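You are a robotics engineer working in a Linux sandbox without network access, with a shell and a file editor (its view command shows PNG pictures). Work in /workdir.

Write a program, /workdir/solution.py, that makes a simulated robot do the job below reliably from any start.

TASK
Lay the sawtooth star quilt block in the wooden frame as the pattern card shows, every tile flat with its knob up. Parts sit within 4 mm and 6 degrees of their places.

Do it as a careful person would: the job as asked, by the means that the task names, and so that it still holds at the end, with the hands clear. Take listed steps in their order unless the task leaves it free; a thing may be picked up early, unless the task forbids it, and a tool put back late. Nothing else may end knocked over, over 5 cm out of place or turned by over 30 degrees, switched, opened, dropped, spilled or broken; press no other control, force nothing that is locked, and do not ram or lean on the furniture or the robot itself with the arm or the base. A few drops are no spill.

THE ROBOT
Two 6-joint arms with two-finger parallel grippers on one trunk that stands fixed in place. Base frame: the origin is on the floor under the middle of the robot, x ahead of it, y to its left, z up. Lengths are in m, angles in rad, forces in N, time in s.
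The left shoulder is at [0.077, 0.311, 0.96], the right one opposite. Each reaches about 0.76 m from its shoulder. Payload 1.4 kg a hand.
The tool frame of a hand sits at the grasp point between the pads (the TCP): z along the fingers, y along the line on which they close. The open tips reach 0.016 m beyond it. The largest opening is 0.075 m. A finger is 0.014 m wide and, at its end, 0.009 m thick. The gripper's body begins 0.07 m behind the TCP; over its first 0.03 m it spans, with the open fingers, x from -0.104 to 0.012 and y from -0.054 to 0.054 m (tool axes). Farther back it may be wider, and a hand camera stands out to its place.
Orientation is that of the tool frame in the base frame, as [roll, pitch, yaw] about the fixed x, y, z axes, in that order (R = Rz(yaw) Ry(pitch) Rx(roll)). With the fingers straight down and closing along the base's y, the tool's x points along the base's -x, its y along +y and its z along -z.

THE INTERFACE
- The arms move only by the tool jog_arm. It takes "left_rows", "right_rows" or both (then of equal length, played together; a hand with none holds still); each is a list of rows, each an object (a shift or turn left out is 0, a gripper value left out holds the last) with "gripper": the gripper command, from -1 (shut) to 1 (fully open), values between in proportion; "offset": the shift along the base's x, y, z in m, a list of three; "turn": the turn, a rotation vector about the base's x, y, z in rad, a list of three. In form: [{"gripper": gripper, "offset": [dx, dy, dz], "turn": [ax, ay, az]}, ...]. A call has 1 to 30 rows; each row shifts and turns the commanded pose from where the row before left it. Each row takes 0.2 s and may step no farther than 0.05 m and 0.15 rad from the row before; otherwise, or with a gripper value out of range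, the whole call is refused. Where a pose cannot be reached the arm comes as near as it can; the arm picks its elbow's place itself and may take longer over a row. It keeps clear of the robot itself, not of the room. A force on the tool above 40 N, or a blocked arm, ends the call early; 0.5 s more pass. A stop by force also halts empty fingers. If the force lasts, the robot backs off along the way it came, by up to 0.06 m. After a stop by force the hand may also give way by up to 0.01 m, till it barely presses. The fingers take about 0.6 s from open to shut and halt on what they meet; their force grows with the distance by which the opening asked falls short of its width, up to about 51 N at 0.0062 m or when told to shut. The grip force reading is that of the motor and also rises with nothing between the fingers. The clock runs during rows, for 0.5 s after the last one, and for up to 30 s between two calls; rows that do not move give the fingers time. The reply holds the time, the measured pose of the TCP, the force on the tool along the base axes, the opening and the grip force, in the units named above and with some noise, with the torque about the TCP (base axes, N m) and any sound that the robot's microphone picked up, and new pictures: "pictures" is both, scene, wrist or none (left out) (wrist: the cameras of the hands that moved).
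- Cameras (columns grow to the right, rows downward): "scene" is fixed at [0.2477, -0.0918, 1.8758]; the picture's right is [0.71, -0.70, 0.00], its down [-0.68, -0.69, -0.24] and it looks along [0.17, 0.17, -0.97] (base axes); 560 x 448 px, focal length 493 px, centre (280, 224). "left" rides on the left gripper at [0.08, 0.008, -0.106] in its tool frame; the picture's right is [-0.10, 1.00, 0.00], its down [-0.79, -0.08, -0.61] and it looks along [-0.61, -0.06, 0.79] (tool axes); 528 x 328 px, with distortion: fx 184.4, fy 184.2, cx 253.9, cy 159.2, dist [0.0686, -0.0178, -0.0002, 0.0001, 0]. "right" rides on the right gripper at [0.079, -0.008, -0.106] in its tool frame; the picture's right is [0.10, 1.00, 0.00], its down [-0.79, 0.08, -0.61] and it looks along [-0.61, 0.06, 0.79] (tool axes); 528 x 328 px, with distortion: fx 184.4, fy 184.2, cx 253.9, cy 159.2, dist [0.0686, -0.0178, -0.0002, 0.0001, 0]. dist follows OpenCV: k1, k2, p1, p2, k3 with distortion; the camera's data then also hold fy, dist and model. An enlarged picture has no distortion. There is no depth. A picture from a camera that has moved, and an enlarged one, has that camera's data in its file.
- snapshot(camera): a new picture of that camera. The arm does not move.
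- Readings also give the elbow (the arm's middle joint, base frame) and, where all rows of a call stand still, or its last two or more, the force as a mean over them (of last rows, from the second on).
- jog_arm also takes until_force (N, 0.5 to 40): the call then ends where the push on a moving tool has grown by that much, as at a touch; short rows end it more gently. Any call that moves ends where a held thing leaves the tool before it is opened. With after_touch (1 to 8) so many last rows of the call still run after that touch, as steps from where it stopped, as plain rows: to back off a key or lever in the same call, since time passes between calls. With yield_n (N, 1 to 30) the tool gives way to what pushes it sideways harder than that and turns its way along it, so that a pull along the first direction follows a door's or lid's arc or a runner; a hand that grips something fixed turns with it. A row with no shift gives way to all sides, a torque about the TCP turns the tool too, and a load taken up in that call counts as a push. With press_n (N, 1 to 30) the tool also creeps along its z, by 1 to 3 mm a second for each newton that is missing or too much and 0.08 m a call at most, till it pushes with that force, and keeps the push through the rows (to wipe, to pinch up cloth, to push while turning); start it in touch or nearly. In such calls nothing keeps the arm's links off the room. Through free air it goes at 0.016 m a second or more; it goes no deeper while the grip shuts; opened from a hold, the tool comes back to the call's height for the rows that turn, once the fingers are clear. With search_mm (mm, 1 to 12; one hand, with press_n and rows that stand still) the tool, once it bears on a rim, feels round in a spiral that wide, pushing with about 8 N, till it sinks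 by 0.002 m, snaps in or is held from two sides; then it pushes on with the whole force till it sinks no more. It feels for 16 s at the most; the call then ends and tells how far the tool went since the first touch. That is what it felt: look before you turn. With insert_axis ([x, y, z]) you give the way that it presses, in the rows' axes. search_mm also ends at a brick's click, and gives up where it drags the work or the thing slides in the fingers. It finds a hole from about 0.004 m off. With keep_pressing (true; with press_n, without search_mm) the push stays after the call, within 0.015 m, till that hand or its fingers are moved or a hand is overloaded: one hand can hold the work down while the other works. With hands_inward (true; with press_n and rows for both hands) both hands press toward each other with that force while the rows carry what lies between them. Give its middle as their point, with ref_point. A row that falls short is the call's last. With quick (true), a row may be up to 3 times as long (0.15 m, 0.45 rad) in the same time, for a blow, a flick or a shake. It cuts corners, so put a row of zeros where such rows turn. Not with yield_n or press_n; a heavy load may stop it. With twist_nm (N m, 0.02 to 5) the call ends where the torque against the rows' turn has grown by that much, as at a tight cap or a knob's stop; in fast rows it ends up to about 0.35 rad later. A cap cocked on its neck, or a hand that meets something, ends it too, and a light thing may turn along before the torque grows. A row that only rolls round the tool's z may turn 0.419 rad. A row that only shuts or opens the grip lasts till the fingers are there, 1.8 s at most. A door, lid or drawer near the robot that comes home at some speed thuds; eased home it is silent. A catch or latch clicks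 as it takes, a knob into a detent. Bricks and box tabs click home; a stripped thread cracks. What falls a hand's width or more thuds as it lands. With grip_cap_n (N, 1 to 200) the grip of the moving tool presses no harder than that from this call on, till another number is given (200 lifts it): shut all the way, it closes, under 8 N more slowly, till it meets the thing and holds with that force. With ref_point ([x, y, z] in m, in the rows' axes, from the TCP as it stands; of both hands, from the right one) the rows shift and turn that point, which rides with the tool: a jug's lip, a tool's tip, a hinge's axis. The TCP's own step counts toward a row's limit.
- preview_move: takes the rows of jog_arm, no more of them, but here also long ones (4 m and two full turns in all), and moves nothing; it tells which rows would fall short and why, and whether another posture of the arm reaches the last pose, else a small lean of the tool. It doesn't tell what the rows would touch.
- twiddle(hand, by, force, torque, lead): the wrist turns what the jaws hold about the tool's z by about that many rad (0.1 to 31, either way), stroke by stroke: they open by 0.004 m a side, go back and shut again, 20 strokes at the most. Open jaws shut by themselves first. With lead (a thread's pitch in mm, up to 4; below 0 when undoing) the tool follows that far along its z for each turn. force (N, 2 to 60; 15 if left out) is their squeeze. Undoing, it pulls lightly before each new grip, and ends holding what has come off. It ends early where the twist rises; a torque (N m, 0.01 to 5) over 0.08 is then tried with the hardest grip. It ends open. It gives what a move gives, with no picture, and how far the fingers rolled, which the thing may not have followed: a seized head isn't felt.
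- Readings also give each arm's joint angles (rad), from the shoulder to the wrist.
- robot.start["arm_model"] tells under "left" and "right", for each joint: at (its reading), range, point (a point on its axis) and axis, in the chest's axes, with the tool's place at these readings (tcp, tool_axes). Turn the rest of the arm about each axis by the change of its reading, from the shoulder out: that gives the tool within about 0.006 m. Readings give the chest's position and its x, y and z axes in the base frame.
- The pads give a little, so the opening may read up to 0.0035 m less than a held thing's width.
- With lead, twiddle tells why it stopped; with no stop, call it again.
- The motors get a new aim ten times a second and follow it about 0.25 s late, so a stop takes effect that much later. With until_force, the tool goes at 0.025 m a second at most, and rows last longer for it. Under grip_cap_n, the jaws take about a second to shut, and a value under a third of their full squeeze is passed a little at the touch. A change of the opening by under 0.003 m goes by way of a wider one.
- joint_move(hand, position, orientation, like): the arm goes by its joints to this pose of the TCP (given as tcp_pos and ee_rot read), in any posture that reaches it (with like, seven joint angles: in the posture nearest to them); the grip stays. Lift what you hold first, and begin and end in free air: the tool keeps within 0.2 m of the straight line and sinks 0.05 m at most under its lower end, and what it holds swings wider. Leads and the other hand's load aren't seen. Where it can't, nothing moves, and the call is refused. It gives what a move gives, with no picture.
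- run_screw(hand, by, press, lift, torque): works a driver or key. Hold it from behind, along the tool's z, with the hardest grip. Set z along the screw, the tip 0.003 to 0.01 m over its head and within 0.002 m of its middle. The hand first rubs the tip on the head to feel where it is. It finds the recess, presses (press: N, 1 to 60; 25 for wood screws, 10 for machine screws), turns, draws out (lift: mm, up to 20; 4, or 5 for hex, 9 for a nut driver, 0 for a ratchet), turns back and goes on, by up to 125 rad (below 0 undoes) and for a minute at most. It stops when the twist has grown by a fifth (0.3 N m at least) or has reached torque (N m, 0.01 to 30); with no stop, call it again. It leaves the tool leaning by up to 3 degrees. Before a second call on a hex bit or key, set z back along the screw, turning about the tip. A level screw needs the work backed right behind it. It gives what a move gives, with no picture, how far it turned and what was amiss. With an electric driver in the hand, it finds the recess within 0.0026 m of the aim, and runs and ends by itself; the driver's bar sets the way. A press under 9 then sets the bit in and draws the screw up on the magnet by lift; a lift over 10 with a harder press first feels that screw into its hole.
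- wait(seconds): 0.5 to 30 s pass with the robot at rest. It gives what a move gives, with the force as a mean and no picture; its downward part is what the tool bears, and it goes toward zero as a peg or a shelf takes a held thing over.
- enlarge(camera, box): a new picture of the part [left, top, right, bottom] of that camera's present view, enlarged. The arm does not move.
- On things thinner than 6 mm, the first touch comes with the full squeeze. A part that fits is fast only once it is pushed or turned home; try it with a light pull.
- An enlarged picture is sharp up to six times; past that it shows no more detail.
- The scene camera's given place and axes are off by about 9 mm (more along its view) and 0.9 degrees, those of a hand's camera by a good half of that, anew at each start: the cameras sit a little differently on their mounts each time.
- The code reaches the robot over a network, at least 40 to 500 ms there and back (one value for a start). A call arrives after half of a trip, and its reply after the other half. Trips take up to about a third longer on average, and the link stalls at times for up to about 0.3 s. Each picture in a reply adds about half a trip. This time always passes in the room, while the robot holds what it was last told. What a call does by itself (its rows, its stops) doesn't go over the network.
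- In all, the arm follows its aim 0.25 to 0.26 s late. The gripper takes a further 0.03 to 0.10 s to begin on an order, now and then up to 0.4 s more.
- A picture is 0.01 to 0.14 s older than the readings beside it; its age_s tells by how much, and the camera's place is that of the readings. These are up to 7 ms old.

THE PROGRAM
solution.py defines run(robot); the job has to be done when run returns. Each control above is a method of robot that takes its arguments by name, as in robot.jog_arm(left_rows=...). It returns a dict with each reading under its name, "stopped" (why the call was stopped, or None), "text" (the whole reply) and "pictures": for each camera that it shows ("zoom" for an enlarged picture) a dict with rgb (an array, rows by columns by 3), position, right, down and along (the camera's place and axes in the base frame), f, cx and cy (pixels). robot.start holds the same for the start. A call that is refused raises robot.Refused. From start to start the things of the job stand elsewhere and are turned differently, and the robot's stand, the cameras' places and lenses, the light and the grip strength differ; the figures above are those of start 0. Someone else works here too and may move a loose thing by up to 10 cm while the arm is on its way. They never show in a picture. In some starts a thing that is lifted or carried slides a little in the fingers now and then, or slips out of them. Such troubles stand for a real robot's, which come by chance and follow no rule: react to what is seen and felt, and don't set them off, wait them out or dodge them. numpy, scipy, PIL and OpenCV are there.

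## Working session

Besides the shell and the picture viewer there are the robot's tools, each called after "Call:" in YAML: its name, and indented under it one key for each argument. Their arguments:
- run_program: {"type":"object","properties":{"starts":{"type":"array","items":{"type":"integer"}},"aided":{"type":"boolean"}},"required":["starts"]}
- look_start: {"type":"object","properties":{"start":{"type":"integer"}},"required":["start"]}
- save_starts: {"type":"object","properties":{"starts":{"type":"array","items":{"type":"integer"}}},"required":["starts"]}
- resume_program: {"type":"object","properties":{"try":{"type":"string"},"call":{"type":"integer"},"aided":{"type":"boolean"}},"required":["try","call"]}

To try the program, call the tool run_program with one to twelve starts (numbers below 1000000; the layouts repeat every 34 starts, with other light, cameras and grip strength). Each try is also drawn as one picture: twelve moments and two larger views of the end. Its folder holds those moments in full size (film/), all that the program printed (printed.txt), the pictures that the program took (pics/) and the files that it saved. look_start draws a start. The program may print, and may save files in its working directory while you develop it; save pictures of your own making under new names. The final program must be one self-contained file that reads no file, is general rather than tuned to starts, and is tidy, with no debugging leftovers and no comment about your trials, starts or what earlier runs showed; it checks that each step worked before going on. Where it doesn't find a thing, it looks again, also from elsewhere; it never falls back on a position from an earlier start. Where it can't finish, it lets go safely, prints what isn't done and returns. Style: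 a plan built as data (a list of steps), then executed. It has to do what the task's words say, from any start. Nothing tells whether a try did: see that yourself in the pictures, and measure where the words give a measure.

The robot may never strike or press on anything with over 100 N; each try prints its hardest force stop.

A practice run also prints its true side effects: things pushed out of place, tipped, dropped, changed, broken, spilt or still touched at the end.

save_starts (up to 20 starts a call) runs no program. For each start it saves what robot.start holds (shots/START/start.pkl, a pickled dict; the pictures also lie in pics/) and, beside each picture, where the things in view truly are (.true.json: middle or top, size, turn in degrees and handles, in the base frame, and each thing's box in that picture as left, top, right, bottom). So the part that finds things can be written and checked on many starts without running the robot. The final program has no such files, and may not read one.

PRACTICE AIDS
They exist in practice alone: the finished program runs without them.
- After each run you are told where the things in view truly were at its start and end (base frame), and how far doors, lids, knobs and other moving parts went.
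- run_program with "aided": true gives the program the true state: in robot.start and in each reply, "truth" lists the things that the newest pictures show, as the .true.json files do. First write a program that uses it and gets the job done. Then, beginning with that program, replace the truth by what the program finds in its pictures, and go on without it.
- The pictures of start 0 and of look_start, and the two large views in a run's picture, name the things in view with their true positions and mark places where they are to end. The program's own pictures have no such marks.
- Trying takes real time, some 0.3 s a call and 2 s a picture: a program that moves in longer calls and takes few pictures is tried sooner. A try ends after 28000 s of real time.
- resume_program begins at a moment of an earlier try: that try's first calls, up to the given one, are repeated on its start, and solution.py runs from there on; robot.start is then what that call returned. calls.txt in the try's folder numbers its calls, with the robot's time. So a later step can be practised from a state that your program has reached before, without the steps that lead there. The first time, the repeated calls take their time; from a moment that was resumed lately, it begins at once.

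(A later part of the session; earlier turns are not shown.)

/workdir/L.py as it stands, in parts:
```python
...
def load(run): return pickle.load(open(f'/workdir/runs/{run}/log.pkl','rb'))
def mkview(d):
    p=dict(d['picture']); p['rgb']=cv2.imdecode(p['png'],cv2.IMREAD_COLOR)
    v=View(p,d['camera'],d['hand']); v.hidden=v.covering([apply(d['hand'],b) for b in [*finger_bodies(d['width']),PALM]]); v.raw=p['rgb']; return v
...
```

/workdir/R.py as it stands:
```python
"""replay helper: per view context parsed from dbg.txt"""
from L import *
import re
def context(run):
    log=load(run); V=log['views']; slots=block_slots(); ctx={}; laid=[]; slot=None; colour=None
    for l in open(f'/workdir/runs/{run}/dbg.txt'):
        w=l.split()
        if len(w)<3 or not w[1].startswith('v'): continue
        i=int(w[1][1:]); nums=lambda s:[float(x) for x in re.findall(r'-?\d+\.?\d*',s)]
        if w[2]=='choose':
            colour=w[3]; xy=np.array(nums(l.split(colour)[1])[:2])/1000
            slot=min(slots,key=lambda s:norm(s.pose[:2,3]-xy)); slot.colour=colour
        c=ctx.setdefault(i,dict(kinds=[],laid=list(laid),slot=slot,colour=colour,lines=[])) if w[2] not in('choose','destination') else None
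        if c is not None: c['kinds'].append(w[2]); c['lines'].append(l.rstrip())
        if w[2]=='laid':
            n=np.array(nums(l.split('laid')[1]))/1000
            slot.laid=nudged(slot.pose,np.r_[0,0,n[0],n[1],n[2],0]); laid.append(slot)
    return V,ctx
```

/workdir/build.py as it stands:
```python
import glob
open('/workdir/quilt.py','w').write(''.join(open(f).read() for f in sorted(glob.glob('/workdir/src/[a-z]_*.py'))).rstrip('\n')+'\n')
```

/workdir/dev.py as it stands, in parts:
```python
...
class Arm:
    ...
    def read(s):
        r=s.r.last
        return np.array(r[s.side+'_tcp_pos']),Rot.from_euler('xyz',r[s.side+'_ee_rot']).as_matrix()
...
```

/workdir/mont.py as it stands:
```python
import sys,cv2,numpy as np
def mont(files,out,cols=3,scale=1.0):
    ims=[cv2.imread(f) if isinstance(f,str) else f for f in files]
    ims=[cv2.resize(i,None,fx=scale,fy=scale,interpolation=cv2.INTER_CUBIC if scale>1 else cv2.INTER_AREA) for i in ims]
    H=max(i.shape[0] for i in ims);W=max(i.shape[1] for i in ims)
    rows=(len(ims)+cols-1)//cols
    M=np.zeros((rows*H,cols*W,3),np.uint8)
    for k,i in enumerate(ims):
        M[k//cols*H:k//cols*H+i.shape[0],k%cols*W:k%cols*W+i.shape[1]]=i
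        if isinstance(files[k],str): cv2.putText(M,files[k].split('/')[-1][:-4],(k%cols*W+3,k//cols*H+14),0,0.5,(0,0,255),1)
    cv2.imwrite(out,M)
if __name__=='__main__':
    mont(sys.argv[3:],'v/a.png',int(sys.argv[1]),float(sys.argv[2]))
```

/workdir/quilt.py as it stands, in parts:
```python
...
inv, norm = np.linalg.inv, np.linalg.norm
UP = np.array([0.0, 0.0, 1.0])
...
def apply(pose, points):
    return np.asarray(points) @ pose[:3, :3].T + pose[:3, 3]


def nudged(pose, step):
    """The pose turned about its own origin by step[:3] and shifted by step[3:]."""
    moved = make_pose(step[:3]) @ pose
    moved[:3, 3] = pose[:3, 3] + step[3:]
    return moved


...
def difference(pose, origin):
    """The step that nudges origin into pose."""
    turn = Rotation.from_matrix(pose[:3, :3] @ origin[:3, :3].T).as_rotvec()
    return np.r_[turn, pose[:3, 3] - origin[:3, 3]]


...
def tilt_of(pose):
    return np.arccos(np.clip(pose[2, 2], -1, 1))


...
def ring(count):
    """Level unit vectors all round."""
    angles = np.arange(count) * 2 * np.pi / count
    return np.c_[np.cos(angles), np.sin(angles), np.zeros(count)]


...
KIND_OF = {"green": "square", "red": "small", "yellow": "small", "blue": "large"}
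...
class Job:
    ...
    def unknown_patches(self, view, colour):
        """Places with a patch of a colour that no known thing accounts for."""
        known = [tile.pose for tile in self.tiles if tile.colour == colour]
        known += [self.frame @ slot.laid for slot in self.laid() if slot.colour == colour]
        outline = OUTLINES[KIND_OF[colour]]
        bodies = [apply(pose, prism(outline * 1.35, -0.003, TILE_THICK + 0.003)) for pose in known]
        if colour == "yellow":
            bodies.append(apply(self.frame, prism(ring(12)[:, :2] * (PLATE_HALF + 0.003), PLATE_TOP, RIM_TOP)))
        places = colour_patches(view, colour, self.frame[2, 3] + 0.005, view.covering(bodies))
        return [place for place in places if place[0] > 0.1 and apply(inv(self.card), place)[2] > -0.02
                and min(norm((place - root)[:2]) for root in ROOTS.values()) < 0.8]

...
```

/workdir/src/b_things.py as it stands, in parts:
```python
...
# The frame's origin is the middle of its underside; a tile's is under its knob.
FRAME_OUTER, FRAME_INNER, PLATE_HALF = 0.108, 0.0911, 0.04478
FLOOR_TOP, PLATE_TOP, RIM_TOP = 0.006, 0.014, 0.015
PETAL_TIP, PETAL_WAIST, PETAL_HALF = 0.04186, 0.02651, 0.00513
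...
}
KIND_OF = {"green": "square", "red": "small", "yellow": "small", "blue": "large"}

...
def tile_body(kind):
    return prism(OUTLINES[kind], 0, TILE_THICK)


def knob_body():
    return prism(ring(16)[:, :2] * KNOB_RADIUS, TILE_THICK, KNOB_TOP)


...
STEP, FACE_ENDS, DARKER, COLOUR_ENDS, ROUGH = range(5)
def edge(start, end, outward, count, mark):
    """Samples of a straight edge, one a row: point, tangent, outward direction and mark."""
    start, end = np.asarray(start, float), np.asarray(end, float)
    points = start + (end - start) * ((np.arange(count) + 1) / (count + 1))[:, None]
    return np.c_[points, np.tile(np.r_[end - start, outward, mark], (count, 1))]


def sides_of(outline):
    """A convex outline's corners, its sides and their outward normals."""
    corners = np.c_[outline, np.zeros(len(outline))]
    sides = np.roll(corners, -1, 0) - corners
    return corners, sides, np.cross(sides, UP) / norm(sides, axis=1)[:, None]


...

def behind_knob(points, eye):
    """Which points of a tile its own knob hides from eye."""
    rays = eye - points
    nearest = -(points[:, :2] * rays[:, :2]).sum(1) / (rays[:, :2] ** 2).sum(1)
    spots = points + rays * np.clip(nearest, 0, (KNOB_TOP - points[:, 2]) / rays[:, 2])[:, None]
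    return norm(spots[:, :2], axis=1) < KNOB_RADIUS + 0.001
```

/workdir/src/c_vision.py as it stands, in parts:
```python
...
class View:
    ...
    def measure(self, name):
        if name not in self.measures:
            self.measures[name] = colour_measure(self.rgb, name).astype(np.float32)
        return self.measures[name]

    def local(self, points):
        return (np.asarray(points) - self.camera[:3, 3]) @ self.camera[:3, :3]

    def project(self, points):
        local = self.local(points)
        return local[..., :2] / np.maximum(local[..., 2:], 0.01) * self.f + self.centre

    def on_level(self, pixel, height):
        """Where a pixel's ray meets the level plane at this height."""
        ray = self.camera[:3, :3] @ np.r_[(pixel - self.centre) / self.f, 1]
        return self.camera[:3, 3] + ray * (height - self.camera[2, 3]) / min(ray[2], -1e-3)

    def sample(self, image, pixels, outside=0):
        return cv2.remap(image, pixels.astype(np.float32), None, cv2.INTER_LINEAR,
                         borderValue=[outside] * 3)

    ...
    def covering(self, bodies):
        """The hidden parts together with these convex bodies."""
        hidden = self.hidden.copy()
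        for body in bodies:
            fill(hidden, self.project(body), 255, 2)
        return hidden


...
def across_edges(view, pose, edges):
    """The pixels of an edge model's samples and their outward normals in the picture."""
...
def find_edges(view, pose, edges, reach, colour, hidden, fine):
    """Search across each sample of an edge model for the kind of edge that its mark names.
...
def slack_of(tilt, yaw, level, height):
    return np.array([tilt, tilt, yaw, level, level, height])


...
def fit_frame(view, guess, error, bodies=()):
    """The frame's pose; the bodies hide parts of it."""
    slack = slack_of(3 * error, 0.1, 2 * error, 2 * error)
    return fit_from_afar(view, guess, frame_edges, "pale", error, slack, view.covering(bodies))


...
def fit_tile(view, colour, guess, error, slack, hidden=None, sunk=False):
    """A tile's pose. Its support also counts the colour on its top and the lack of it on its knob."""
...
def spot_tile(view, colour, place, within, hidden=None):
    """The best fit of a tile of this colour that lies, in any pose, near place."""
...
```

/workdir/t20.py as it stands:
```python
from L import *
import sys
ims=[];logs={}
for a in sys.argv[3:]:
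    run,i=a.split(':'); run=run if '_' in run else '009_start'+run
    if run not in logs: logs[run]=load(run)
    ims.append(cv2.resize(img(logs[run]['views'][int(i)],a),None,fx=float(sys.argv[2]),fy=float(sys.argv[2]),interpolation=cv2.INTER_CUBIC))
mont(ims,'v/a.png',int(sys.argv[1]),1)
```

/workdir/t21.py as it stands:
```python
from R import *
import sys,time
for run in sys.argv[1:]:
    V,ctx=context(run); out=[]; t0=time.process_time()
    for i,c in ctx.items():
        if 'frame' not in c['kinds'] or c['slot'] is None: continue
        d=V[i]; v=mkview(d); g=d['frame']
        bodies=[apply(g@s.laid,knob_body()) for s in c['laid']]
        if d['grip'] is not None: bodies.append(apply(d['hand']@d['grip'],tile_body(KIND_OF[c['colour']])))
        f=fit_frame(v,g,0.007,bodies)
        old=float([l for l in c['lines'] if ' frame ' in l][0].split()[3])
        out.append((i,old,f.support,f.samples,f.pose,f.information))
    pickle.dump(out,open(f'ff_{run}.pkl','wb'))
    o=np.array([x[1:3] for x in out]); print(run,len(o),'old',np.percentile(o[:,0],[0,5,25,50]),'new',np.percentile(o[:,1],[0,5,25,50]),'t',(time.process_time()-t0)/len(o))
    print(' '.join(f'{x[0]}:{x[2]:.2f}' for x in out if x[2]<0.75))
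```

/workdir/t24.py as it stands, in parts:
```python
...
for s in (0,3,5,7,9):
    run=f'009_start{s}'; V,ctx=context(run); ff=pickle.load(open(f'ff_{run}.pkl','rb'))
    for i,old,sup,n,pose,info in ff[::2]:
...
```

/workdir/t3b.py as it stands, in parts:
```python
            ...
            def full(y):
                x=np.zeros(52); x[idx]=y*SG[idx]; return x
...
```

View /workdir/v/a.png

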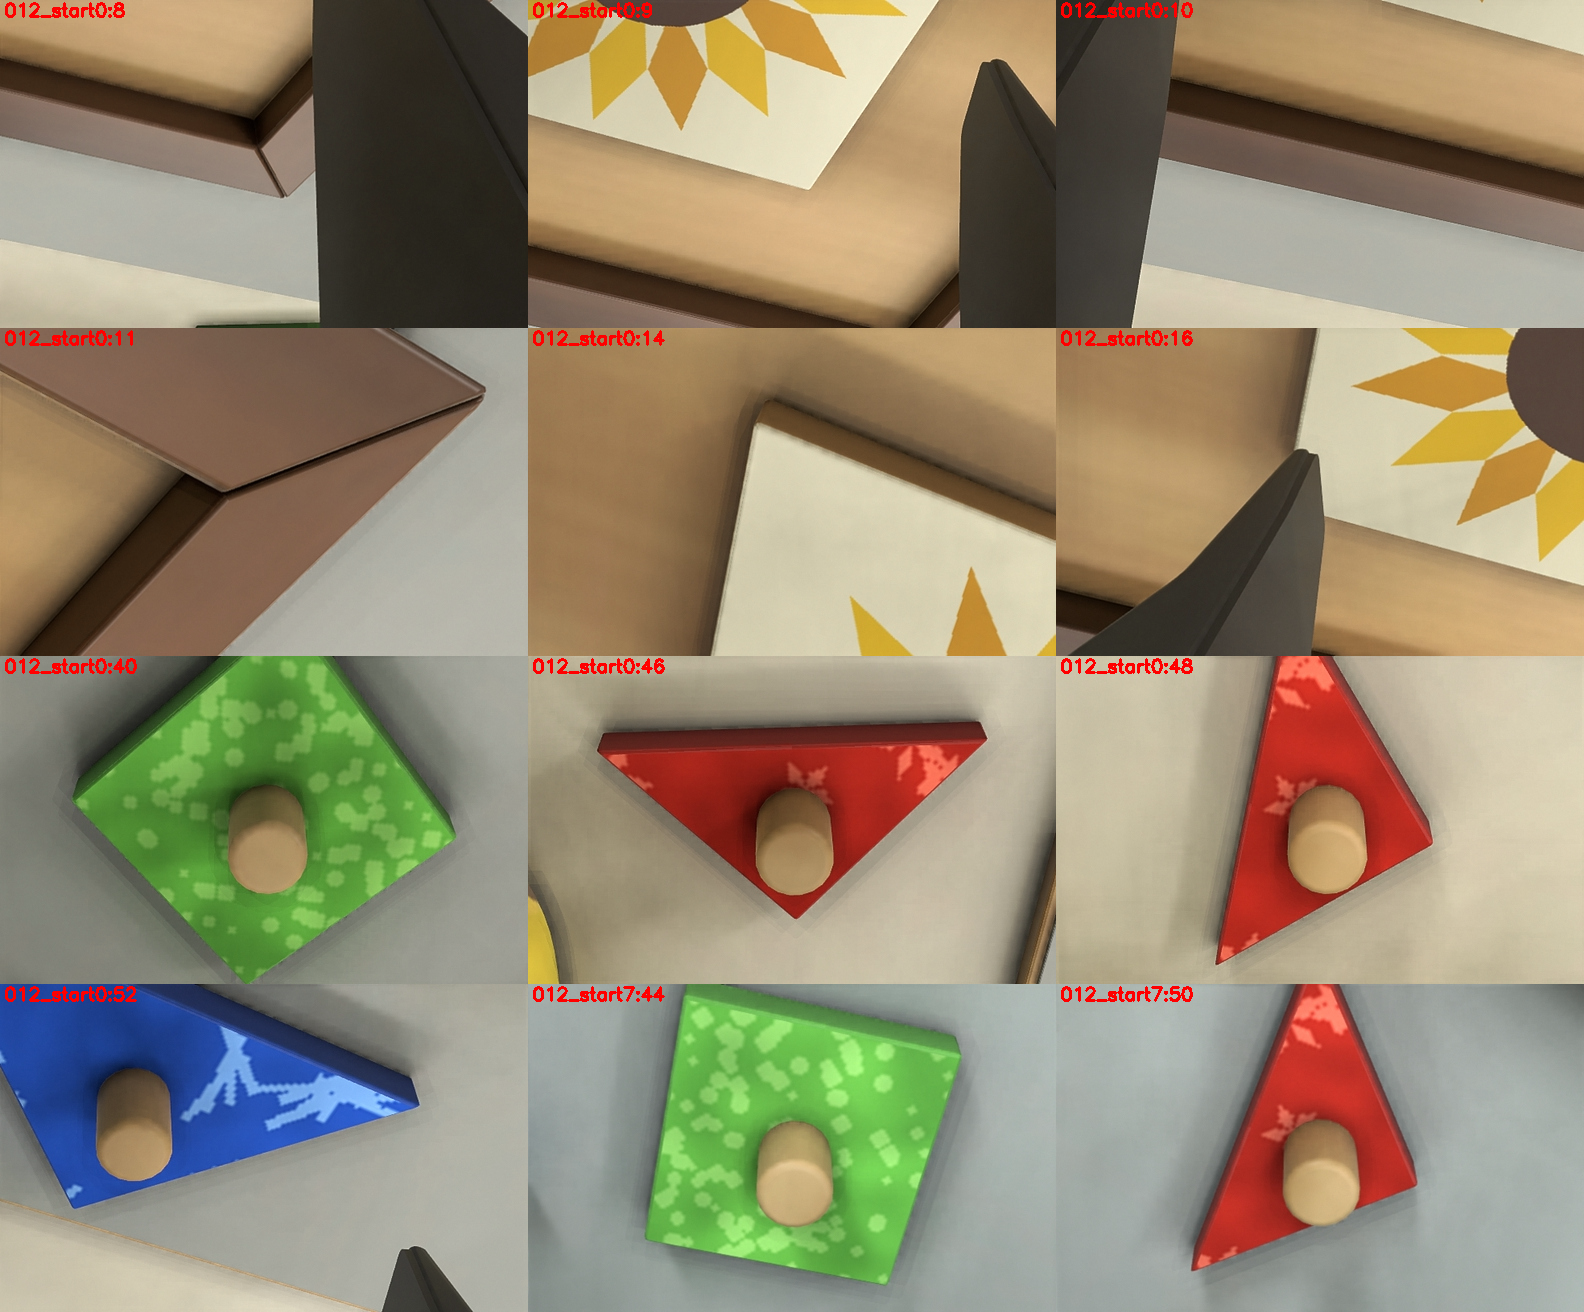

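```bash
cd /workdir; cat > t25.py <<'E'
from L import *
from scipy.optimize import least_squares
def fillet(start,end,n1,n2,rho,eye,outward,count,mark,sil=True):
    E=edge(start,end,outward,count,mark); t=E[0,3:6]/norm(E[0,3:6])
    c=E[:,:3]-rho*(n1+n2)/(1+n1@n2)
    if sil:
        n=np.cross(t,eye-c); n/=norm(n,axis=1)[:,None]; n*=np.sign(n@(n1+n2))[:,None]
    else: n=(n1+n2)/norm(n1+n2)
    E[:,:3]=c+rho*n; return E
def model(kind,eye,p):
    thick,rho,kr,kt,kb,sc=p*1e-3
    O={'square':np.array([[-1,-1],[1,-1],[1,1],[-1,1]])*0.022,'small':(np.array([[0,0],[1,0],[0,1]])-(1-.5**.5))*0.044,'large':(np.array([[-1,0],[1,0],[0,1]])-[0,2**.5-1])*0.044}[kind]
    corners,sides,outs=sides_of(O); facing=((eye-corners)*outs).sum(1)/norm(eye); top=UP*thick; rows=[]
    for i,(c,s,o) in enumerate(zip(corners,sides,outs)):
        n=round(norm(s)/0.002); seen=facing[i]>0
        if not seen: rows.append(fillet(c+top,c+s+top,o,UP,rho,eye,o,n,3))
        else:
            rows.append(fillet(c,c+s,o,-UP,rho,eye,-UP,n,3))
            if facing[i]>0.2: rows.append(fillet(c+top,c+s+top,o,UP,rho+sc,eye,o,n,0,False))
        if seen!=(facing[i-1]>0): rows.append(fillet(c,c+top,o,outs[i-1],rho,eye,-s if seen else sides[i-1],4,3))
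    nb=sum(map(len,rows))
    toward=np.r_[eye[:2],0]/norm(eye[:2])
    for a in (np.cross(UP,toward),np.cross(toward,UP)): rows.append(edge(a*kr+top,a*kr+UP*(kt-kb),-a,9,0))
    for o in ring(24):
        al=np.cross(UP,o)*1e-4
        if o@toward>0.2: rows.append(edge(o*kr+top-al,o*kr+top+al,-o,1,0))
        elif o@toward<-0.2: rows.append(fillet(o*kr+UP*kt-al,o*kr+UP*kt+al,o,UP,kb,eye,-o,1,0))
    E=np.vstack(rows); keep=np.ones(len(E),bool); return E,nb
data=[]
for run in('012_start0','012_start7'):
    V=load(run)['views']; L=[l.split() for l in open(f'runs/{run}/dbg.txt')]
    last=None
    for w in L:
        i=int(w[1][1:])
        if w[2]=='tile':
            v=mkview(V[i]); col=w[3]; place=v.on_level(np.array([264,164.]),V[i]['frame'][2,3]+0.004)
            f=spot_tile(v,col,place-UP*0.004,0.03); last=dict(col=col,pose=f.pose,views=[],run=run,i=i,F=V[i]['frame']); data.append(last)
        if w[2]=='zoom' and w[3]!='frame':
            v=mkview(V[i]); c0=V[last['i']]['camera']; last['views'].append(v)
def solve(ds,p0,free):
    p=p0.copy(); poses=[d['pose'] for d in ds]
    for reach in (8,5,3,2,2):
        obs=[]
        for d,pose in zip(ds,poses):
            o=[]; eye=apply(inv(pose),d['views'][0].camera[:3,3]); E,nb=model(KIND_OF[d['col']],eye,p)
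            ok=np.ones(len(E),bool); ok[:nb]=~behind_knob(E[:nb,:3],eye)
            for v in d['views']:
                px,_=across_edges(v,pose,E); vis=(v.sample(v.hidden,px[None],255)[0]==0)&ok
                P,N,T,F=find_edges(v,pose,E[vis],reach,d['col'],v.hidden*0,True)
                if len(P)==vis.sum(): o.append((v,np.where(vis)[0][F],N[F],T[F]))
            obs.append((eye,o,E[:,9]))
        def res(x,det=False):
            q=p.copy(); q[free]=x[:len(free)]; out=[]
            for k,(d,pose,(eye,o,mk)) in enumerate(zip(ds,poses,obs)):
                ps=nudged(pose,x[len(free)+6*k:][:6]*1e-3); E,_=model(KIND_OF[d['col']],eye,q)
                for v,idx,N,T in o: out.append(((v.project(apply(ps,E[idx,:3]))-T)*N).sum(1))
            return np.concatenate(out)
        r=least_squares(res,np.r_[p[free],np.zeros(6*len(ds))],loss='cauchy',f_scale=reach/4,diff_step=None,x_scale=1,max_nfev=6)
        p[free]=r.x[:len(free)]; poses=[nudged(ps,r.x[len(free)+6*k:][:6]*1e-3) for k,ps in enumerate(poses)]
    return p,poses,np.median(abs(r.fun))
for col in('green','red','blue'):
    for run in('012_start0','012_start7'):
        ds=[d for d in data if d['col']==col and d['run']==run]
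        p,poses,m=solve(ds,np.array([8.0,0.6,6.0,24.0,1.2,0]),[0,1,2,3,4,5])
        print(col,run,'thick,rho,kr,kt,kb,extra',p,'res %.2f'%m,'z',np.array([1000*(q[2,3]-d['F'][2,3]) for q,d in zip(poses,ds)]),'old',np.array([1000*(d['pose'][2,3]-d['F'][2,3]) for d in ds]),'tilt',np.degrees([tilt_of(q) for q in poses]))
E
OMP_NUM_THREADS=1 timeout 550 python3 t25.py
```

```text
green 012_start0 thick,rho,kr,kt,kb,extra [ 8.97  1.09  5.94 23.15  1.2   1.11] res 0.20 z [1.32 1.87 1.83] old [0.24 0.47 0.63] tilt [0.58 0.52 0.41]
green 012_start7 thick,rho,kr,kt,kb,extra [ 9.24  0.78  5.97 23.39  1.49 -2.  ] res 0.20 z [2.16 4.22 3.11] old [1.45 3.73 2.63] tilt [0.37 0.46 0.95]
red 012_start0 thick,rho,kr,kt,kb,extra [ 9.15 -0.23  6.15 24.16  1.18  0.91] res 0.17 z [-13.66 -11.46 -11.57] old [-7.91 -6.27 -6.39] tilt [1.04 0.35 0.89]
red 012_start7 thick,rho,kr,kt,kb,extra [ 8.45  0.03  6.12 23.69  1.29 -0.74] res 0.12 z [-2.16  0.63 -0.69] old [0.76 3.54 1.62] tilt [0.38 0.54 0.61]
blue 012_start0 thick,rho,kr,kt,kb,extra [ 9.56  1.5   5.97 24.4   1.85 -2.26] res 0.13 z [0.57 0.56 0.79] old [0.41 0.41 1.31] tilt [0.17 0.88 0.1 ]
blue 012_start7 thick,rho,kr,kt,kb,extra [ 8.49  0.7   5.95 23.19  1.86  1.62] res 0.25 z [3.89 3.19 7.06] old [3.16 2.41 5.75] tilt [0.87 1.22 1.49]
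```

```bash
cd /workdir; cat > t26.py <<'E'
from L import *
from scipy.optimize import least_squares
src=open('t25.py').read(); exec(src[src.index('def fillet'):src.index('def model')])
names='inner floor rho plate ptop prho tip waist half disc'.split()
def model(eye,p):
    inner,floor,rho,plate,ptop,prho,tip,waist,half,disc=p*1e-3; rows=[]; grp=[]
    def add(E,g): rows.append(E); grp.extend([g]*len(E))
    for o in ring(4):
        al=np.cross(UP,o); seg=lambda h,z:(o*h+UP*z-al*(h-0.004),o*h+UP*z+al*(h-0.004))
        for h,w,g,z,r in((inner,-o,'in',0.015,rho),(0.108,o,'out',0.015,rho),(plate,o,'pl',ptop,prho)):
            h0={'in':0.091,'out':0.108,'pl':0.0448}[g]
            ang=np.arctan2((eye-h0*o)@w,eye[2]-0.015)
            if ang<-0.05: add(fillet(*seg(h,z),w,UP,r,eye,w,100,0),g+'-sil')
            elif ang>0.25:
                add(fillet(*seg(h,z),w,UP,r,eye,w,100,0,False),g+'-mid')
                if g!='out': add(edge(*seg(h,floor),w,100,0),g+'-foot')
    for o in ring(16):
        for ac in(np.cross(UP,o),np.cross(o,UP)): add(edge(o*waist+ac*half+UP*ptop,o*tip+UP*ptop,-ac,6,0),'petal')
    for o in ring(48):
        al=np.cross(UP,o)*1e-4; add(edge(o*disc+UP*ptop-al,o*disc+UP*ptop+al,-o,1,0),'disc')
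    return np.vstack(rows),np.array(grp)
data=[]
for run in('012_start0','012_start7'):
    V=load(run)['views']; L=[l.split() for l in open(f'runs/{run}/dbg.txt')]
    for w in L:
        i=int(w[1][1:])
        if w[2]=='frame' and i>5:
            v=mkview(V[i]); last=dict(pose=fit_frame(v,V[i]['frame'],0.01).pose,views=[],wide=v,run=run); data.append(last)
        if w[2]=='zoom' and w[3]=='frame':
            v=mkview(V[i]); v.camera=last['wide'].camera; last['views'].append(v)
def solve(ds,p0,free):
    p=p0.copy(); poses=[d['pose'] for d in ds]
    for reach in (8,5,4,3,3):
        obs=[]
        for d,pose in zip(ds,poses):
            o=[]; eye=apply(inv(pose),d['views'][0].camera[:3,3]); E,G=model(eye,p)
            for v in d['views']:
                hid=cv2.dilate(v.hidden,np.ones((15,15),np.uint8))
                px,_=across_edges(v,pose,E); vis=(v.sample(hid,px[None],255)[0]==0)
                if vis.sum()<3: continue
                P,N,T,F=find_edges(v,pose,E[vis],reach,'white',v.hidden*0,True)
                if len(P)==vis.sum(): o.append((v,np.where(vis)[0][F],N[F],T[F]))
            obs.append((eye,o,G))
        def res(x):
            q=p.copy(); q[free]=x[:len(free)]; out=[]
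            for k,(d,pose,(eye,o,mk)) in enumerate(zip(ds,poses,obs)):
                ps=nudged(pose,x[len(free)+6*k:][:6]*1e-3); E,_=model(eye,q)
                for v,idx,N,T in o: out.append(((v.project(apply(ps,E[idx,:3]))-T)*N).sum(1))
            return np.concatenate(out)
        r=least_squares(res,np.r_[p[free],np.zeros(6*len(ds))],loss='cauchy',f_scale=reach/4,max_nfev=6)
        p[free]=r.x[:len(free)]; poses=[nudged(ps,r.x[len(free)+6*k:][:6]*1e-3) for k,ps in enumerate(poses)]
    G=np.concatenate([g[idx] for eye,o,g in obs for v,idx,N,T in o])
    for g in np.unique(G): print('   ',g,(G==g).sum(),np.percentile(r.fun[G==g],[16,50,84]))
    return p,poses,np.median(abs(r.fun))
p0=np.array([91,6,0.8,44.8,14,0.8,41.86,26.51,5.13,17.1])
for ds in(data[:2],data[2:],data):
    p,poses,m=solve(ds,p0,list(range(10))); print(dict(zip(names,p.round(2))),m)
    for d,q in zip(ds,poses): print('   wide fit error',1000*difference(d['pose'],q))
E
OMP_NUM_THREADS=1 timeout 550 python3 t26.py | sed 's/np.float64//g'
```

```text
    disc 67 [-0.49  0.03  0.46]
    in-foot 540 [-0.33  0.01  0.27]
    in-mid 434 [-0.77 -0.03  0.62]
    out-sil 349 [-0.34 -0.02  0.42]
    petal 226 [-0.42  0.01  0.51]
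    pl-foot 175 [-1.01 -0.08  0.54]
    pl-mid 185 [-0.48 -0.12  0.08]
    pl-sil 667 [-0.2   0.02  0.36]
{'inner': (90.58), 'floor': (6.21), 'rho': (1.66), 'plate': (44.51), 'ptop': (15.22), 'prho': (1.07), 'tip': (40.96), 'waist': (94.11), 'half': (-18.31), 'disc': (16.94)} 0.2446634919499047
   wide fit error [-7.07  4.81 -1.    1.34  0.47 -0.99]
   wide fit error [-6.97 -1.59  2.22 -0.17  1.36 -1.  ]
    disc 51 [-0.36 -0.06  0.8 ]
    in-foot 422 [-0.48 -0.    0.45]
    in-mid 335 [-0.9  -0.04  0.61]
    out-sil 314 [-0.5  -0.04  0.59]
    petal 206 [-0.64 -0.    1.13]
    pl-sil 497 [-0.52  0.06  0.36]
{'inner': (90.34), 'floor': (6.38), 'rho': (2.05), 'plate': (44.47), 'ptop': (15.14), 'prho': (1.27), 'tip': (40.89), 'waist': (-364.65), 'half': (138.57), 'disc': (16.8)} 0.36569644399570383
   wide fit error [-1.22  3.69 -1.32  1.03  0.19 -2.16]
   wide fit error [-5.89  3.04  1.11  0.07  1.24 -1.51]
    disc 127 [-0.77  0.15  0.78]
    in-foot 966 [-0.37 -0.01  0.37]
    in-mid 772 [-0.89 -0.01  0.66]
    out-sil 663 [-0.36 -0.01  0.43]
    petal 77 [-1.52  0.08  2.57]
    pl-foot 174 [-2.07  0.34  2.28]
    pl-mid 185 [-0.53  0.    0.21]
    pl-sil 1214 [-0.32 -0.02  0.33]
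{'inner': (90.53), 'floor': (6.25), 'rho': (1.72), 'plate': (44.43), 'ptop': (14.8), 'prho': (0.41), 'tip': (41.5), 'waist': (136.44), 'half': (-32.88), 'disc': (17.06)} 0.283399575328241
   wide fit error [-6.84  3.51 -1.53  1.21  0.47 -1.05]
   wide fit error [-5.52 -1.6   1.87 -0.17  1.26 -1.06]
   wide fit error [-1.42  4.79 -1.44  1.    0.19 -1.92]
   wide fit error [-6.02  3.24  1.22  0.07  1.14 -1.28]
```

```bash
cd /workdir; sed -i 's/list(range(10))/[0,1,2,3,4,5,6,8,9]/' t26.py; sed -i 's/max_nfev=6/max_nfev=10/' t26.py; OMP_NUM_THREADS=1 timeout 550 python3 t26.py | sed 's/np.float64//g'; python3 t20.py 2 1.5 012_start0:12 012_start0:13 012_start0:15 012_start0:22
```

```text
    disc 67 [-0.46  0.02  0.46]
    in-foot 539 [-0.33  0.01  0.27]
    in-mid 434 [-0.71 -0.02  0.64]
    out-sil 349 [-0.35 -0.01  0.43]
    petal 342 [-0.46  0.03  0.51]
    pl-foot 175 [-1.24 -0.07  0.53]
    pl-mid 185 [-0.53 -0.13  0.06]
    pl-sil 667 [-0.18  0.02  0.39]
{'inner': (90.58), 'floor': (6.21), 'rho': (1.66), 'plate': (44.52), 'ptop': (15.23), 'prho': (1.08), 'tip': (41.01), 'waist': (26.51), 'half': (4.99), 'disc': (16.94)} 0.2588428659327219
   wide fit error [-7.15  4.78 -1.04  1.34  0.47 -1.  ]
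   wide fit error [-6.98 -1.62  2.18 -0.17  1.36 -1.  ]
    disc 57 [-0.58  0.17  2.66]
    in-foot 422 [-0.47 -0.01  0.49]
    in-mid 336 [-0.84 -0.06  0.6 ]
    out-sil 314 [-0.48 -0.04  0.6 ]
    petal 300 [-0.52 -0.    1.18]
    pl-sil 539 [-0.65  0.    0.51]
{'inner': (90.32), 'floor': (6.38), 'rho': (2.08), 'plate': (44.42), 'ptop': (15.13), 'prho': (1.11), 'tip': (40.92), 'waist': (26.51), 'half': (4.94), 'disc': (16.82)} 0.4162725250857879
   wide fit error [-1.08  3.17 -1.64  1.    0.2  -2.19]
   wide fit error [-6.32  3.35  1.2   0.08  1.3  -1.54]
    disc 127 [-0.76  0.06  0.64]
    in-foot 961 [-0.42 -0.02  0.42]
    in-mid 767 [-0.78 -0.01  0.63]
    out-sil 663 [-0.4  -0.01  0.48]
    petal 646 [-0.54  0.    0.68]
    pl-foot 175 [-1.04 -0.09  0.5 ]
    pl-mid 185 [-0.5  -0.16  0.04]
    pl-sil 1214 [-0.34  0.02  0.43]
{'inner': (90.54), 'floor': (6.25), 'rho': (1.71), 'plate': (44.47), 'ptop': (15.27), 'prho': (1.06), 'tip': (40.98), 'waist': (26.51), 'half': (4.98), 'disc': (16.92)} 0.3104690834035963
   wide fit error [-7.32  4.93 -1.14  1.4   0.48 -1.03]
   wide fit error [-7.11 -1.57  2.23 -0.18  1.43 -1.04]
   wide fit error [-1.22  3.51 -1.86  0.85  0.18 -1.9 ]
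   wide fit error [-7.61  3.51  1.42  0.08  1.25 -1.24]
```

View /workdir/v/a.png

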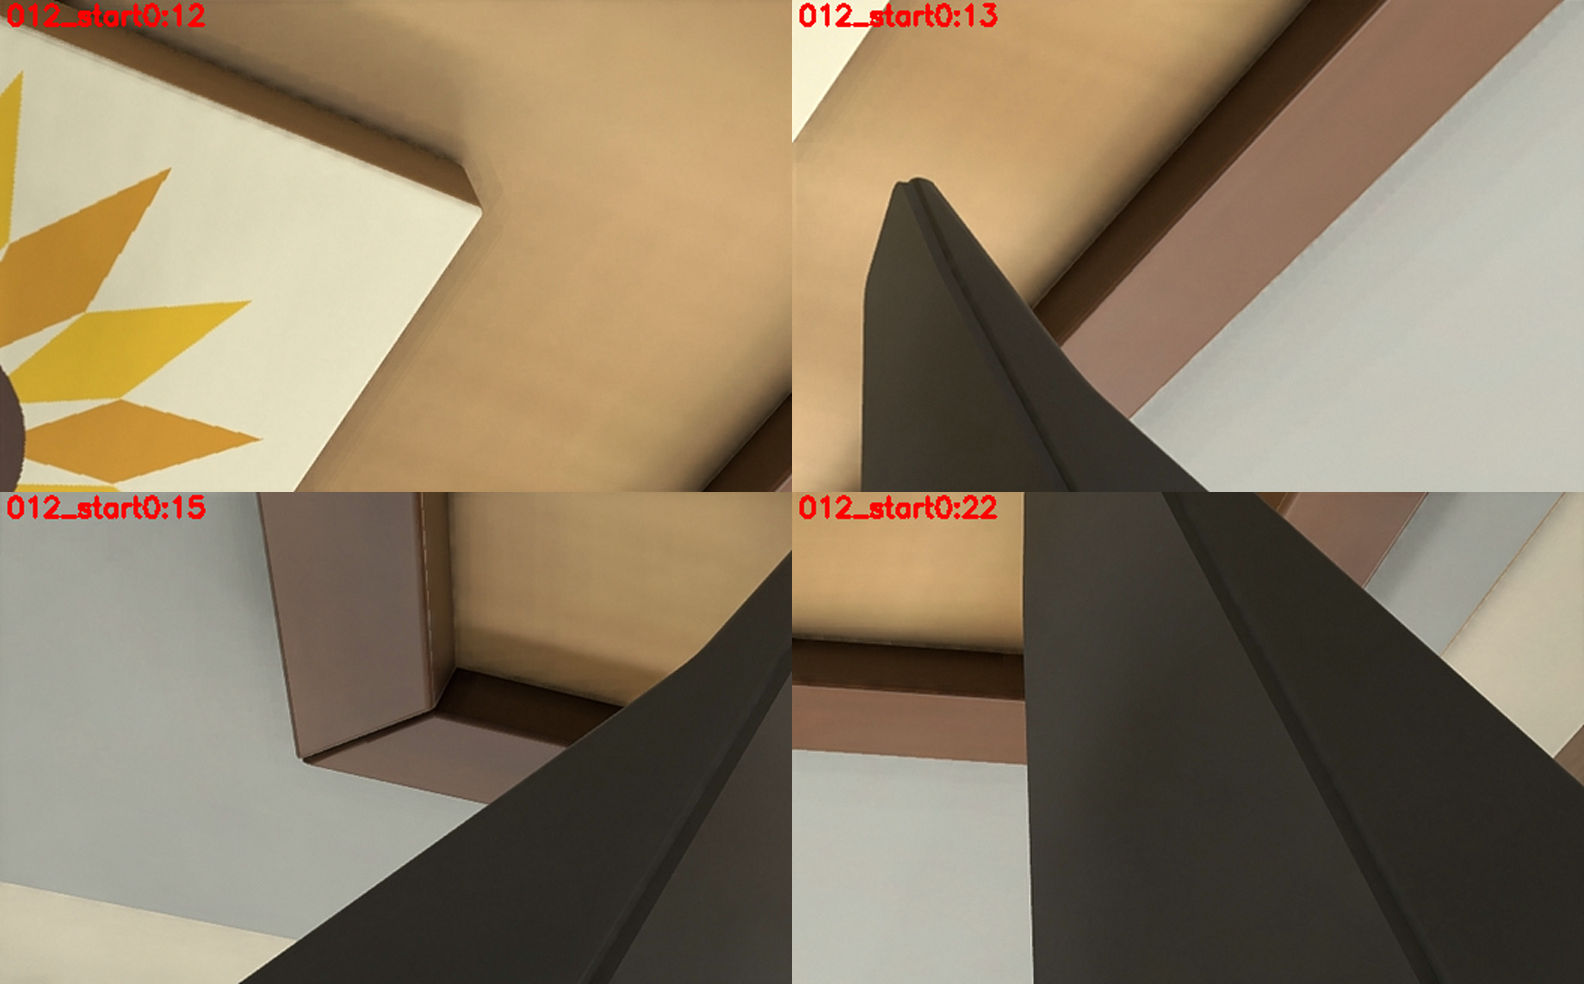

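```bash
cd /workdir; cat > t27.py <<'E'
from R import *
import sys
src=open('t25.py').read(); exec(src[src.index('def fillet'):src.index('def model')])
names='inner floor rho rhomid plate ptop tip half disc platemid'.split()
def model(eye,p,n=30):
    inner,floor,rho,rhom,plate,ptop,tip,half,disc,pm=p*1e-3; rows=[]; grp=[]
    def add(E,g): rows.append(E); grp.extend([g]*len(E))
    for o in ring(4):
        al=np.cross(UP,o); seg=lambda h,z:(o*h+UP*z-al*(h-0.004),o*h+UP*z+al*(h-0.004))
        for h,w,g,z in((inner,-o,'in',0.015),(0.108,o,'out',0.015),(plate,o,'pl',ptop)):
            h0={'in':0.091,'out':0.108,'pl':0.0448}[g]
            ang=np.arctan2((eye-h0*o)@w,eye[2]-0.015)
            if g=='pl':
                add(edge(*seg(h+(pm if ang>0 else 0),z),w,n,3),g+('-sil' if ang<0 else '-mid'))
                if ang>0.35: add(edge(*seg(h+pm,floor),-UP,n,0),g+'-foot')
            elif ang<-0.05: add(fillet(*seg(h,z),w,UP,rho,eye,w,n,0),g+'-sil')
            elif ang>0.35:
                add(fillet(*seg(h,z),w,UP,rhom,eye,w,n,0,False),g+'-mid')
                if g!='out': add(edge(*seg(h,floor),w,n,0),g+'-foot')
    for o in ring(16):
        for ac in(np.cross(UP,o),np.cross(o,UP)): add(edge(o*0.02651+ac*half+UP*ptop,o*tip+UP*ptop,-ac,3,3),'petal')
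    for o in ring(24):
        al=np.cross(UP,o)*1e-4; add(edge(o*disc+UP*ptop-al,o*disc+UP*ptop+al,-o,1,0),'disc')
    return np.vstack(rows),np.array(grp)
data=[]
for s in (0,3,5,7,9):
    run=f'009_start{s}'; V,ctx=context(run); ff=pickle.load(open(f'ff_{run}.pkl','rb')); lastq=None
    for i,old,sup,n,pose,info in ff:
        c=ctx[i]; d=V[i]
        if lastq is not None and abs(d['q']-lastq).max()<0.03: continue
        lastq=d['q']; v=mkview(d)
        bodies=[apply(pose@s_.laid,b) for s_ in c['laid'] for b in(knob_body(),tile_body(s_.kind))]
        if d['grip'] is not None: bodies.append(apply(d['hand']@d['grip'],tile_body(KIND_OF[c['colour']])))
        v.hidden=v.covering(bodies); v.measure('white'); del v.raw
        data.append(dict(views=[v],pose=pose,hi=False))
for run in('012_start0','012_start7'):
    V=load(run)['views']; L=[l.split() for l in open(f'runs/{run}/dbg.txt')]
    for w in L:
        i=int(w[1][1:])
        if w[2]=='frame' and i>5:
            v=mkview(V[i]); last=dict(pose=fit_frame(v,V[i]['frame'],0.01).pose,views=[],wide=v,hi=True); data.append(last)
        if w[2]=='zoom' and w[3]=='frame':
            v=mkview(V[i]); v.camera=last['wide'].camera; v.hidden=cv2.dilate(v.hidden,np.ones((15,15),np.uint8)); last['views'].append(v)
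print(len(data))
def solve(ds,p,free):
    p=p.copy(); poses=[d['pose'] for d in ds]
    for reach in (3,2.5,2,2,1.5,1.5):
        H=np.zeros((len(free),)*2); b=np.zeros(len(free)); keep=[]; allr=[]; allg=[]
        for d,pose in zip(ds,poses):
            eye=apply(inv(pose),d['views'][0].camera[:3,3]); n=100 if d['hi'] else 30; E,G=model(eye,p,n); o=[]; rr=reach*(2 if d['hi'] else 1)
            for v in d['views']:
                px,_=across_edges(v,pose,E); vis=(v.sample(v.hidden,px[None],255)[0]==0)
                if vis.sum()<3: continue
                P,N,T,F=find_edges(v,pose,E[vis],rr,'white',v.hidden,True)
                if len(P)==vis.sum(): o.append((v,np.where(vis)[0][F],N[F],T[F]))
            def res(ps,E): return np.concatenate([((v.project(apply(ps,E[idx,:3]))-T)*N).sum(1) for v,idx,N,T in o])
            r=res(pose,E); A=np.array([res(nudged(pose,s),E)-r for s in np.eye(6)*1e-6]).T/1e-3
            B=np.array([res(pose,model(eye,p+np.eye(len(p))[k]*1e-3,n)[0])-r for k in free]).T/1e-3
            w=1/((rr/4)**2+r**2); AA=A.T*w@A+np.eye(6)*1e-3; AB=A.T*w@B; Ar=A.T@(w*r)
            H+=B.T*w@B-AB.T@np.linalg.solve(AA,AB); b+=B.T@(w*r)-AB.T@np.linalg.solve(AA,Ar); keep.append((AA,AB,Ar))
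            allr.append(r); allg.append(np.concatenate([G[idx] for v,idx,N,T in o]))
        dp=-np.linalg.solve(H+np.eye(len(free))*1e-3,b); p[free]+=dp
        poses=[nudged(ps,-1e-3*np.linalg.solve(AA,Ar+AB@dp)) for ps,(AA,AB,Ar) in zip(poses,keep)]
    r=np.concatenate(allr); G=np.concatenate(allg)
    print({g:np.percentile(r[G==g],[16,50,84]).round(2).tolist() for g in np.unique(G).tolist()})
    print(dict(zip(names,p.round(2).tolist())),np.median(abs(r))); return p,poses
p0=np.array([91,6,1,1,44.6,14.5,41.4,5.05,17.0,0])
p,poses=solve(data,p0,list(range(10)))
solve([d for d in data if not d['hi']],p0,list(range(10)))
E
OMP_NUM_THREADS=1 timeout 570 python3 t27.py
```

```text
(no output)
```

```bash
cd /workdir; sed -i 's/if lastq is not None and abs(d\[.q.\]-lastq).max()<0.03: continue/if lastq is not None and abs(d["q"]-lastq).max()<0.25: continue/' t27.py; time OMP_NUM_THREADS=1 timeout 570 python3 -u t27.py
```

```text
84
{'disc': [-0.21, -0.01, 0.17], 'in-foot': [-0.25, 0.01, 0.22], 'in-mid': [-0.31, -0.04, 0.55], 'in-sil': [-0.44, 0.27, 1.07], 'out-mid': [-1.01, -0.71, -0.33], 'out-sil': [-0.19, -0.0, 0.16], 'petal': [-0.18, -0.0, 0.18], 'pl-foot': [-0.33, -0.01, 0.23], 'pl-mid': [-0.24, -0.04, 0.14], 'pl-sil': [-0.2, 0.02, 0.27]}
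{'inner': 90.79, 'floor': 6.44, 'rho': 0.81, 'rhomid': 1.51, 'plate': 44.41, 'ptop': 14.97, 'tip': 41.18, 'half': 5.03, 'disc': 16.93, 'platemid': 0.29} 0.12868336587883172
{'disc': [-0.2, -0.01, 0.16], 'in-foot': [-0.17, -0.01, 0.12], 'in-mid': [-0.21, -0.02, 0.19], 'in-sil': [-0.46, 0.23, 0.98], 'out-mid': [-0.73, -0.57, -0.26], 'out-sil': [-0.14, -0.0, 0.12], 'petal': [-0.16, 0.0, 0.17], 'pl-foot': [-0.17, 0.05, 0.28], 'pl-mid': [-0.2, -0.03, 0.1], 'pl-sil': [-0.13, 0.02, 0.16]}
{'inner': 90.79, 'floor': 6.58, 'rho': 0.68, 'rhomid': 1.38, 'plate': 44.38, 'ptop': 15.11, 'tip': 41.15, 'half': 5.01, 'disc': 16.91, 'platemid': 0.33} 0.10339630394865543
real	2m17.309s
user	2m12.994s
sys	0m2.356s
```

```bash
cd /workdir; python3 - <<'E'
p='src/b_things.py'; s=open(p).read()
a=s.index("FRAME_OUTER, FRAME_INNER"); b=s.index('KIND_OF =')
s=s[:a]+'''FRAME_OUTER, FRAME_INNER, PLATE_HALF = 0.108, 0.091, 0.0445
FLOOR_TOP, FRAME_TOP = 0.006, 0.015
PETAL_TIP, PETAL_WAIST, PETAL_HALF, DISC_RADIUS = 0.04115, 0.0265, 0.005, 0.0169
TILE_THICK, KNOB_TOP, KNOB_RADIUS = 0.009, 0.024, 0.00595
ROUNDING, KNOB_ROUNDING = 0.0008, 0.0016
OUTLINES = {
    "square": np.array([[-1, -1], [1, -1], [1, 1], [-1, 1]]) * 0.022,
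    "small": (np.array([[0, 0], [1, 0], [0, 1]]) - (1 - 0.5 ** 0.5)) * 0.0433,
    "large": (np.array([[-1, 0], [1, 0], [0, 1]]) - [0, 2 ** 0.5 - 1]) * 0.0438,
}
'''+s[b:]
a=s.index("def sides_of"); b=s.index("def behind_knob")
s=s[:a]+'''def rounded(rows, first, second, eye, radius=ROUNDING):
    """Move the samples of an edge between two faces to where eye sees it, since it is rounded."""
    axis = rows[:, :3] - radius * (first + second) / (1 + first @ second)
    rays = eye - axis
    outline = (rays @ first > 0) != (rays @ second > 0)
    normals = np.where(outline[:, None], np.cross(rows[:, 3:6], rays), first + second)
    normals *= (np.sign(normals @ (first + second)) / norm(normals, axis=1))[:, None]
    return np.c_[axis + radius * normals, rows[:, 3:]]


def circle(radius, height, count, mark):
    """Samples of a level circle, seen from outside: its middle is outward."""
    outs = ring(count)
    return np.c_[outs * radius + UP * height, np.cross(UP, outs), -outs, np.full(count, mark)]


def frame_edges(eye):
    """The frame's edges that can be seen from eye; its colour is "pale"."""
    rows = [circle(DISC_RADIUS, FRAME_TOP, 24, STEP)]
    for out in ring(4):
        def side(half, z, outward, count, mark):
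            middle, along = out * half + UP * z, np.cross(UP, out) * half
            return edge(middle - along, middle + along, outward, count, mark)

        rows.append(side(PLATE_HALF, FRAME_TOP, out, 24, COLOUR_ENDS))
        for half, wall in ((FRAME_INNER, -out), (FRAME_OUTER, out)):
            wall_seen = (eye - half * out) @ wall > 0
            rows += [rounded(side(half, FRAME_TOP, wall, 36, FACE_ENDS), wall, UP, eye),
                     side(half, FLOOR_TOP if wall_seen else FRAME_TOP, -wall, 36, ROUGH)]
    return np.vstack([*rows, PETALS])


PETALS = np.vstack([edge(out * PETAL_WAIST + across * PETAL_HALF + UP * FRAME_TOP,
                         out * PETAL_TIP + UP * FRAME_TOP, -across, 3, COLOUR_ENDS)
                    for out in ring(16) for across in (np.cross(UP, out), np.cross(out, UP))])


def tile_edges(kind, eye, sunk=False):
    """A tile's edges that can be seen from eye.

    Of a tile that is sunk in the frame only the top and the knob count; its sides are in shadow."""
    corners = np.c_[OUTLINES[kind], np.zeros(len(OUTLINES[kind]))]
    sides = np.roll(corners, -1, 0) - corners
    outs = np.cross(sides, UP) / norm(sides, axis=1)[:, None]
    facing = ((eye - corners) * outs).sum(1) / norm(eye)
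    top, rows = UP * TILE_THICK, []
    for i, (corner, side, out) in enumerate(zip(corners, sides, outs)):
        count, seen = round(norm(side) / 0.0022), facing[i] > 0
        if sunk or not 0 < facing[i] < 0.12:
            mark = (DARKER if sunk else STEP) if seen else COLOUR_ENDS
            rows.append(rounded(edge(corner + top, corner + side + top, out, count, mark), out, UP, eye))
        if seen and not sunk:
            rows.append(rounded(edge(corner, corner + side, -UP, count, COLOUR_ENDS), out, -UP, eye))
        if seen != (facing[i - 1] > 0) and not sunk:
            upright = edge(corner, corner + top, -side if seen else sides[i - 1], 3, COLOUR_ENDS)
            rows.append(rounded(upright, out, outs[i - 1], eye))
    rows = np.vstack(rows)
    knob = knob_edges(eye)
    behind = knob[:, :3] + (knob[:, :3] - eye) * ((knob[:, 2:3] - TILE_THICK) / (eye[2] - knob[:, 2:3]))
    knob[(((behind[:, None] - corners) * outs).sum(2) < -0.001).all(1), 9] = COLOUR_ENDS
    return np.vstack([rows[~behind_knob(rows[:, :3], eye)], knob])


def knob_edges(eye):
    """The outline of a tile's knob as seen from eye."""
    toward = np.r_[eye[:2], 0] / norm(eye[:2])
    foot, head = circle(KNOB_RADIUS, TILE_THICK, 20, STEP), circle(KNOB_RADIUS, KNOB_TOP, 20, STEP)
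    rows = [foot[foot[:, :3] @ toward > 0]]
    rows += [rounded(row[None], -row[6:9], UP, eye, KNOB_ROUNDING) for row in head[head[:, :3] @ toward < 0]]
    for across in (np.cross(UP, toward), np.cross(toward, UP)):
        line = across * KNOB_RADIUS + UP * [[TILE_THICK], [KNOB_TOP - KNOB_ROUNDING]]
        rows.append(edge(*line, -across, 7, STEP))
    return np.vstack(rows)


'''+s[b:]
open(p,'w').write(s)
import glob
for p in glob.glob('src/*.py'):
    s=open(p).read(); s=s.replace('PLATE_TOP, RIM_TOP)))','FRAME_TOP, FRAME_TOP + 0.001)))').replace('PLATE_TOP','FRAME_TOP').replace('RIM_TOP','FRAME_TOP'); open(p,'w').write(s)
E
python3 build.py
cat > t28.py <<'E'
from R import *
for run in('012_start0','012_start7'):
    V=load(run)['views']; L=[l.split() for l in open(f'runs/{run}/dbg.txt')]
    for w in L:
        i=int(w[1][1:])
        if w[2]=='tile':
            v=mkview(V[i]); col=w[3]; place=v.on_level(np.array([264,164.]),V[i]['frame'][2,3]+0.004)
            f=spot_tile(v,col,place-UP*0.004,0.03); cam=v.camera; print(col,'%.2f'%f.support,f.samples,'z %.1f'%(1000*(f.pose[2,3]-V[i]['frame'][2,3])),'tilt %.1f'%np.degrees(tilt_of(f.pose)),end=' | ')
        if w[2]=='zoom' and w[3]!='frame':
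            v=mkview(V[i]); g=fit_tile(v,col,f.pose,0.001,slack_of(.1,.1,.01,.01)); print('x6 %.2f'%g.support,1000*(v.local(g.pose[:3,3])-v.local(f.pose[:3,3])))
E
export OMP_NUM_THREADS=1 OPENBLAS_NUM_THREADS=1
(python3 t21.py 009_start0 009_start5 009_start9 > o1.txt & python3 t21.py 009_start3 009_start7 > o2.txt; python3 t28.py; wait); cat o1.txt o2.txt
```

```text
green 0.81 140 z 0.7 tilt 0.8 | x6 0.64 [-0.04 -0.12 -0.06]
green 0.72 140 z 0.7 tilt 0.6 | x6 0.60 [-0.44  0.04 -0.35]
green 0.78 140 z 1.1 tilt 0.5 | x6 0.72 [-0.05 -0.06  0.  ]
red 0.84 134 z -6.9 tilt 0.5 | x6 0.70 [-0.04 -0.04  0.08]
red 0.90 104 z -6.2 tilt 0.8 | x6 0.71 [-0.02 -0.03  0.17]
red 0.84 103 z -6.1 tilt 0.4 | x6 0.82 [ 0.02 -0.03 -0.01]
blue 0.82 175 z 0.5 tilt 0.3 | x6 0.75 [-0.14  0.03 -0.09]
x6 0.71 [-0.17 -0.02  0.01]
blue 0.82 173 z 0.5 tilt 1.0 | x6 0.77 [-0.13  0.1  -0.57]
x6 0.72 [-0.11  0.09 -0.12]
blue 0.67 164 z 1.0 tilt 0.3 | x6 0.76 [ 0.1  -0.02 -0.33]
x6 0.68 [ 0.63  1.12 -3.84]
green 0.61 140 z 1.9 tilt 1.2 | x6 0.60 [-0.22  0.61 -1.68]
green 0.56 140 z 3.7 tilt 1.8 | x6 0.54 [ 0.07  0.44 -1.08]
green 0.64 140 z 3.2 tilt 0.5 | x6 0.52 [ 0.14 -0.18  0.04]
red 0.85 133 z 1.8 tilt 0.9 | x6 0.74 [ 0.01  0.16 -0.29]
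red 0.91 102 z 3.8 tilt 1.0 | x6 0.82 [-0.77  0.01 -0.41]
red 0.88 123 z 2.1 tilt 0.3 | x6 0.82 [ 0.05  0.06 -0.4 ]
blue 0.73 197 z 2.9 tilt 1.2 | x6 0.62 [-0.07  0.29 -1.01]
x6 0.57 [0.07 0.01 0.06]
blue 0.71 164 z 2.4 tilt 1.4 | x6 0.67 [ 0.01  0.32 -0.06]
x6 0.70 [-0.06  0.11  0.8 ]
blue 0.70 166 z 5.7 tilt 0.9 | x6 0.54 [ 0.11 -0.08 -0.4 ]
x6 0.57 [ 0.13 -0.19  0.38]
009_start0 234 old [0.52 0.6  0.71 0.77] new [0.69 0.78 0.87 0.93] t 0.3679155714529915
203:0.70 205:0.69 208:0.72 212:0.69 214:0.69 215:0.71 216:0.72 218:0.72 219:0.74
009_start5 99 old [0.6  0.83 0.88 0.89] new [0.57 0.89 0.9  0.92] t 0.37505117758585865
47:0.57 50:0.67
009_start9 153 old [0.74 0.82 0.88 0.96] new [0.85 0.89 0.95 0.98] t 0.3675814715359477

009_start3 179 old [0.63 0.7  0.77 0.85] new [0.74 0.83 0.88 0.95] t 0.37469551937988826
49:0.74
009_start7 184 old [0.59 0.67 0.75 0.87] new [0.68 0.74 0.86 0.91] t 0.3791035146141305
69:0.68 70:0.69 71:0.72 72:0.73 193:0.71 194:0.74 197:0.75 200:0.74 210:0.73 212:0.73 217:0.74
```

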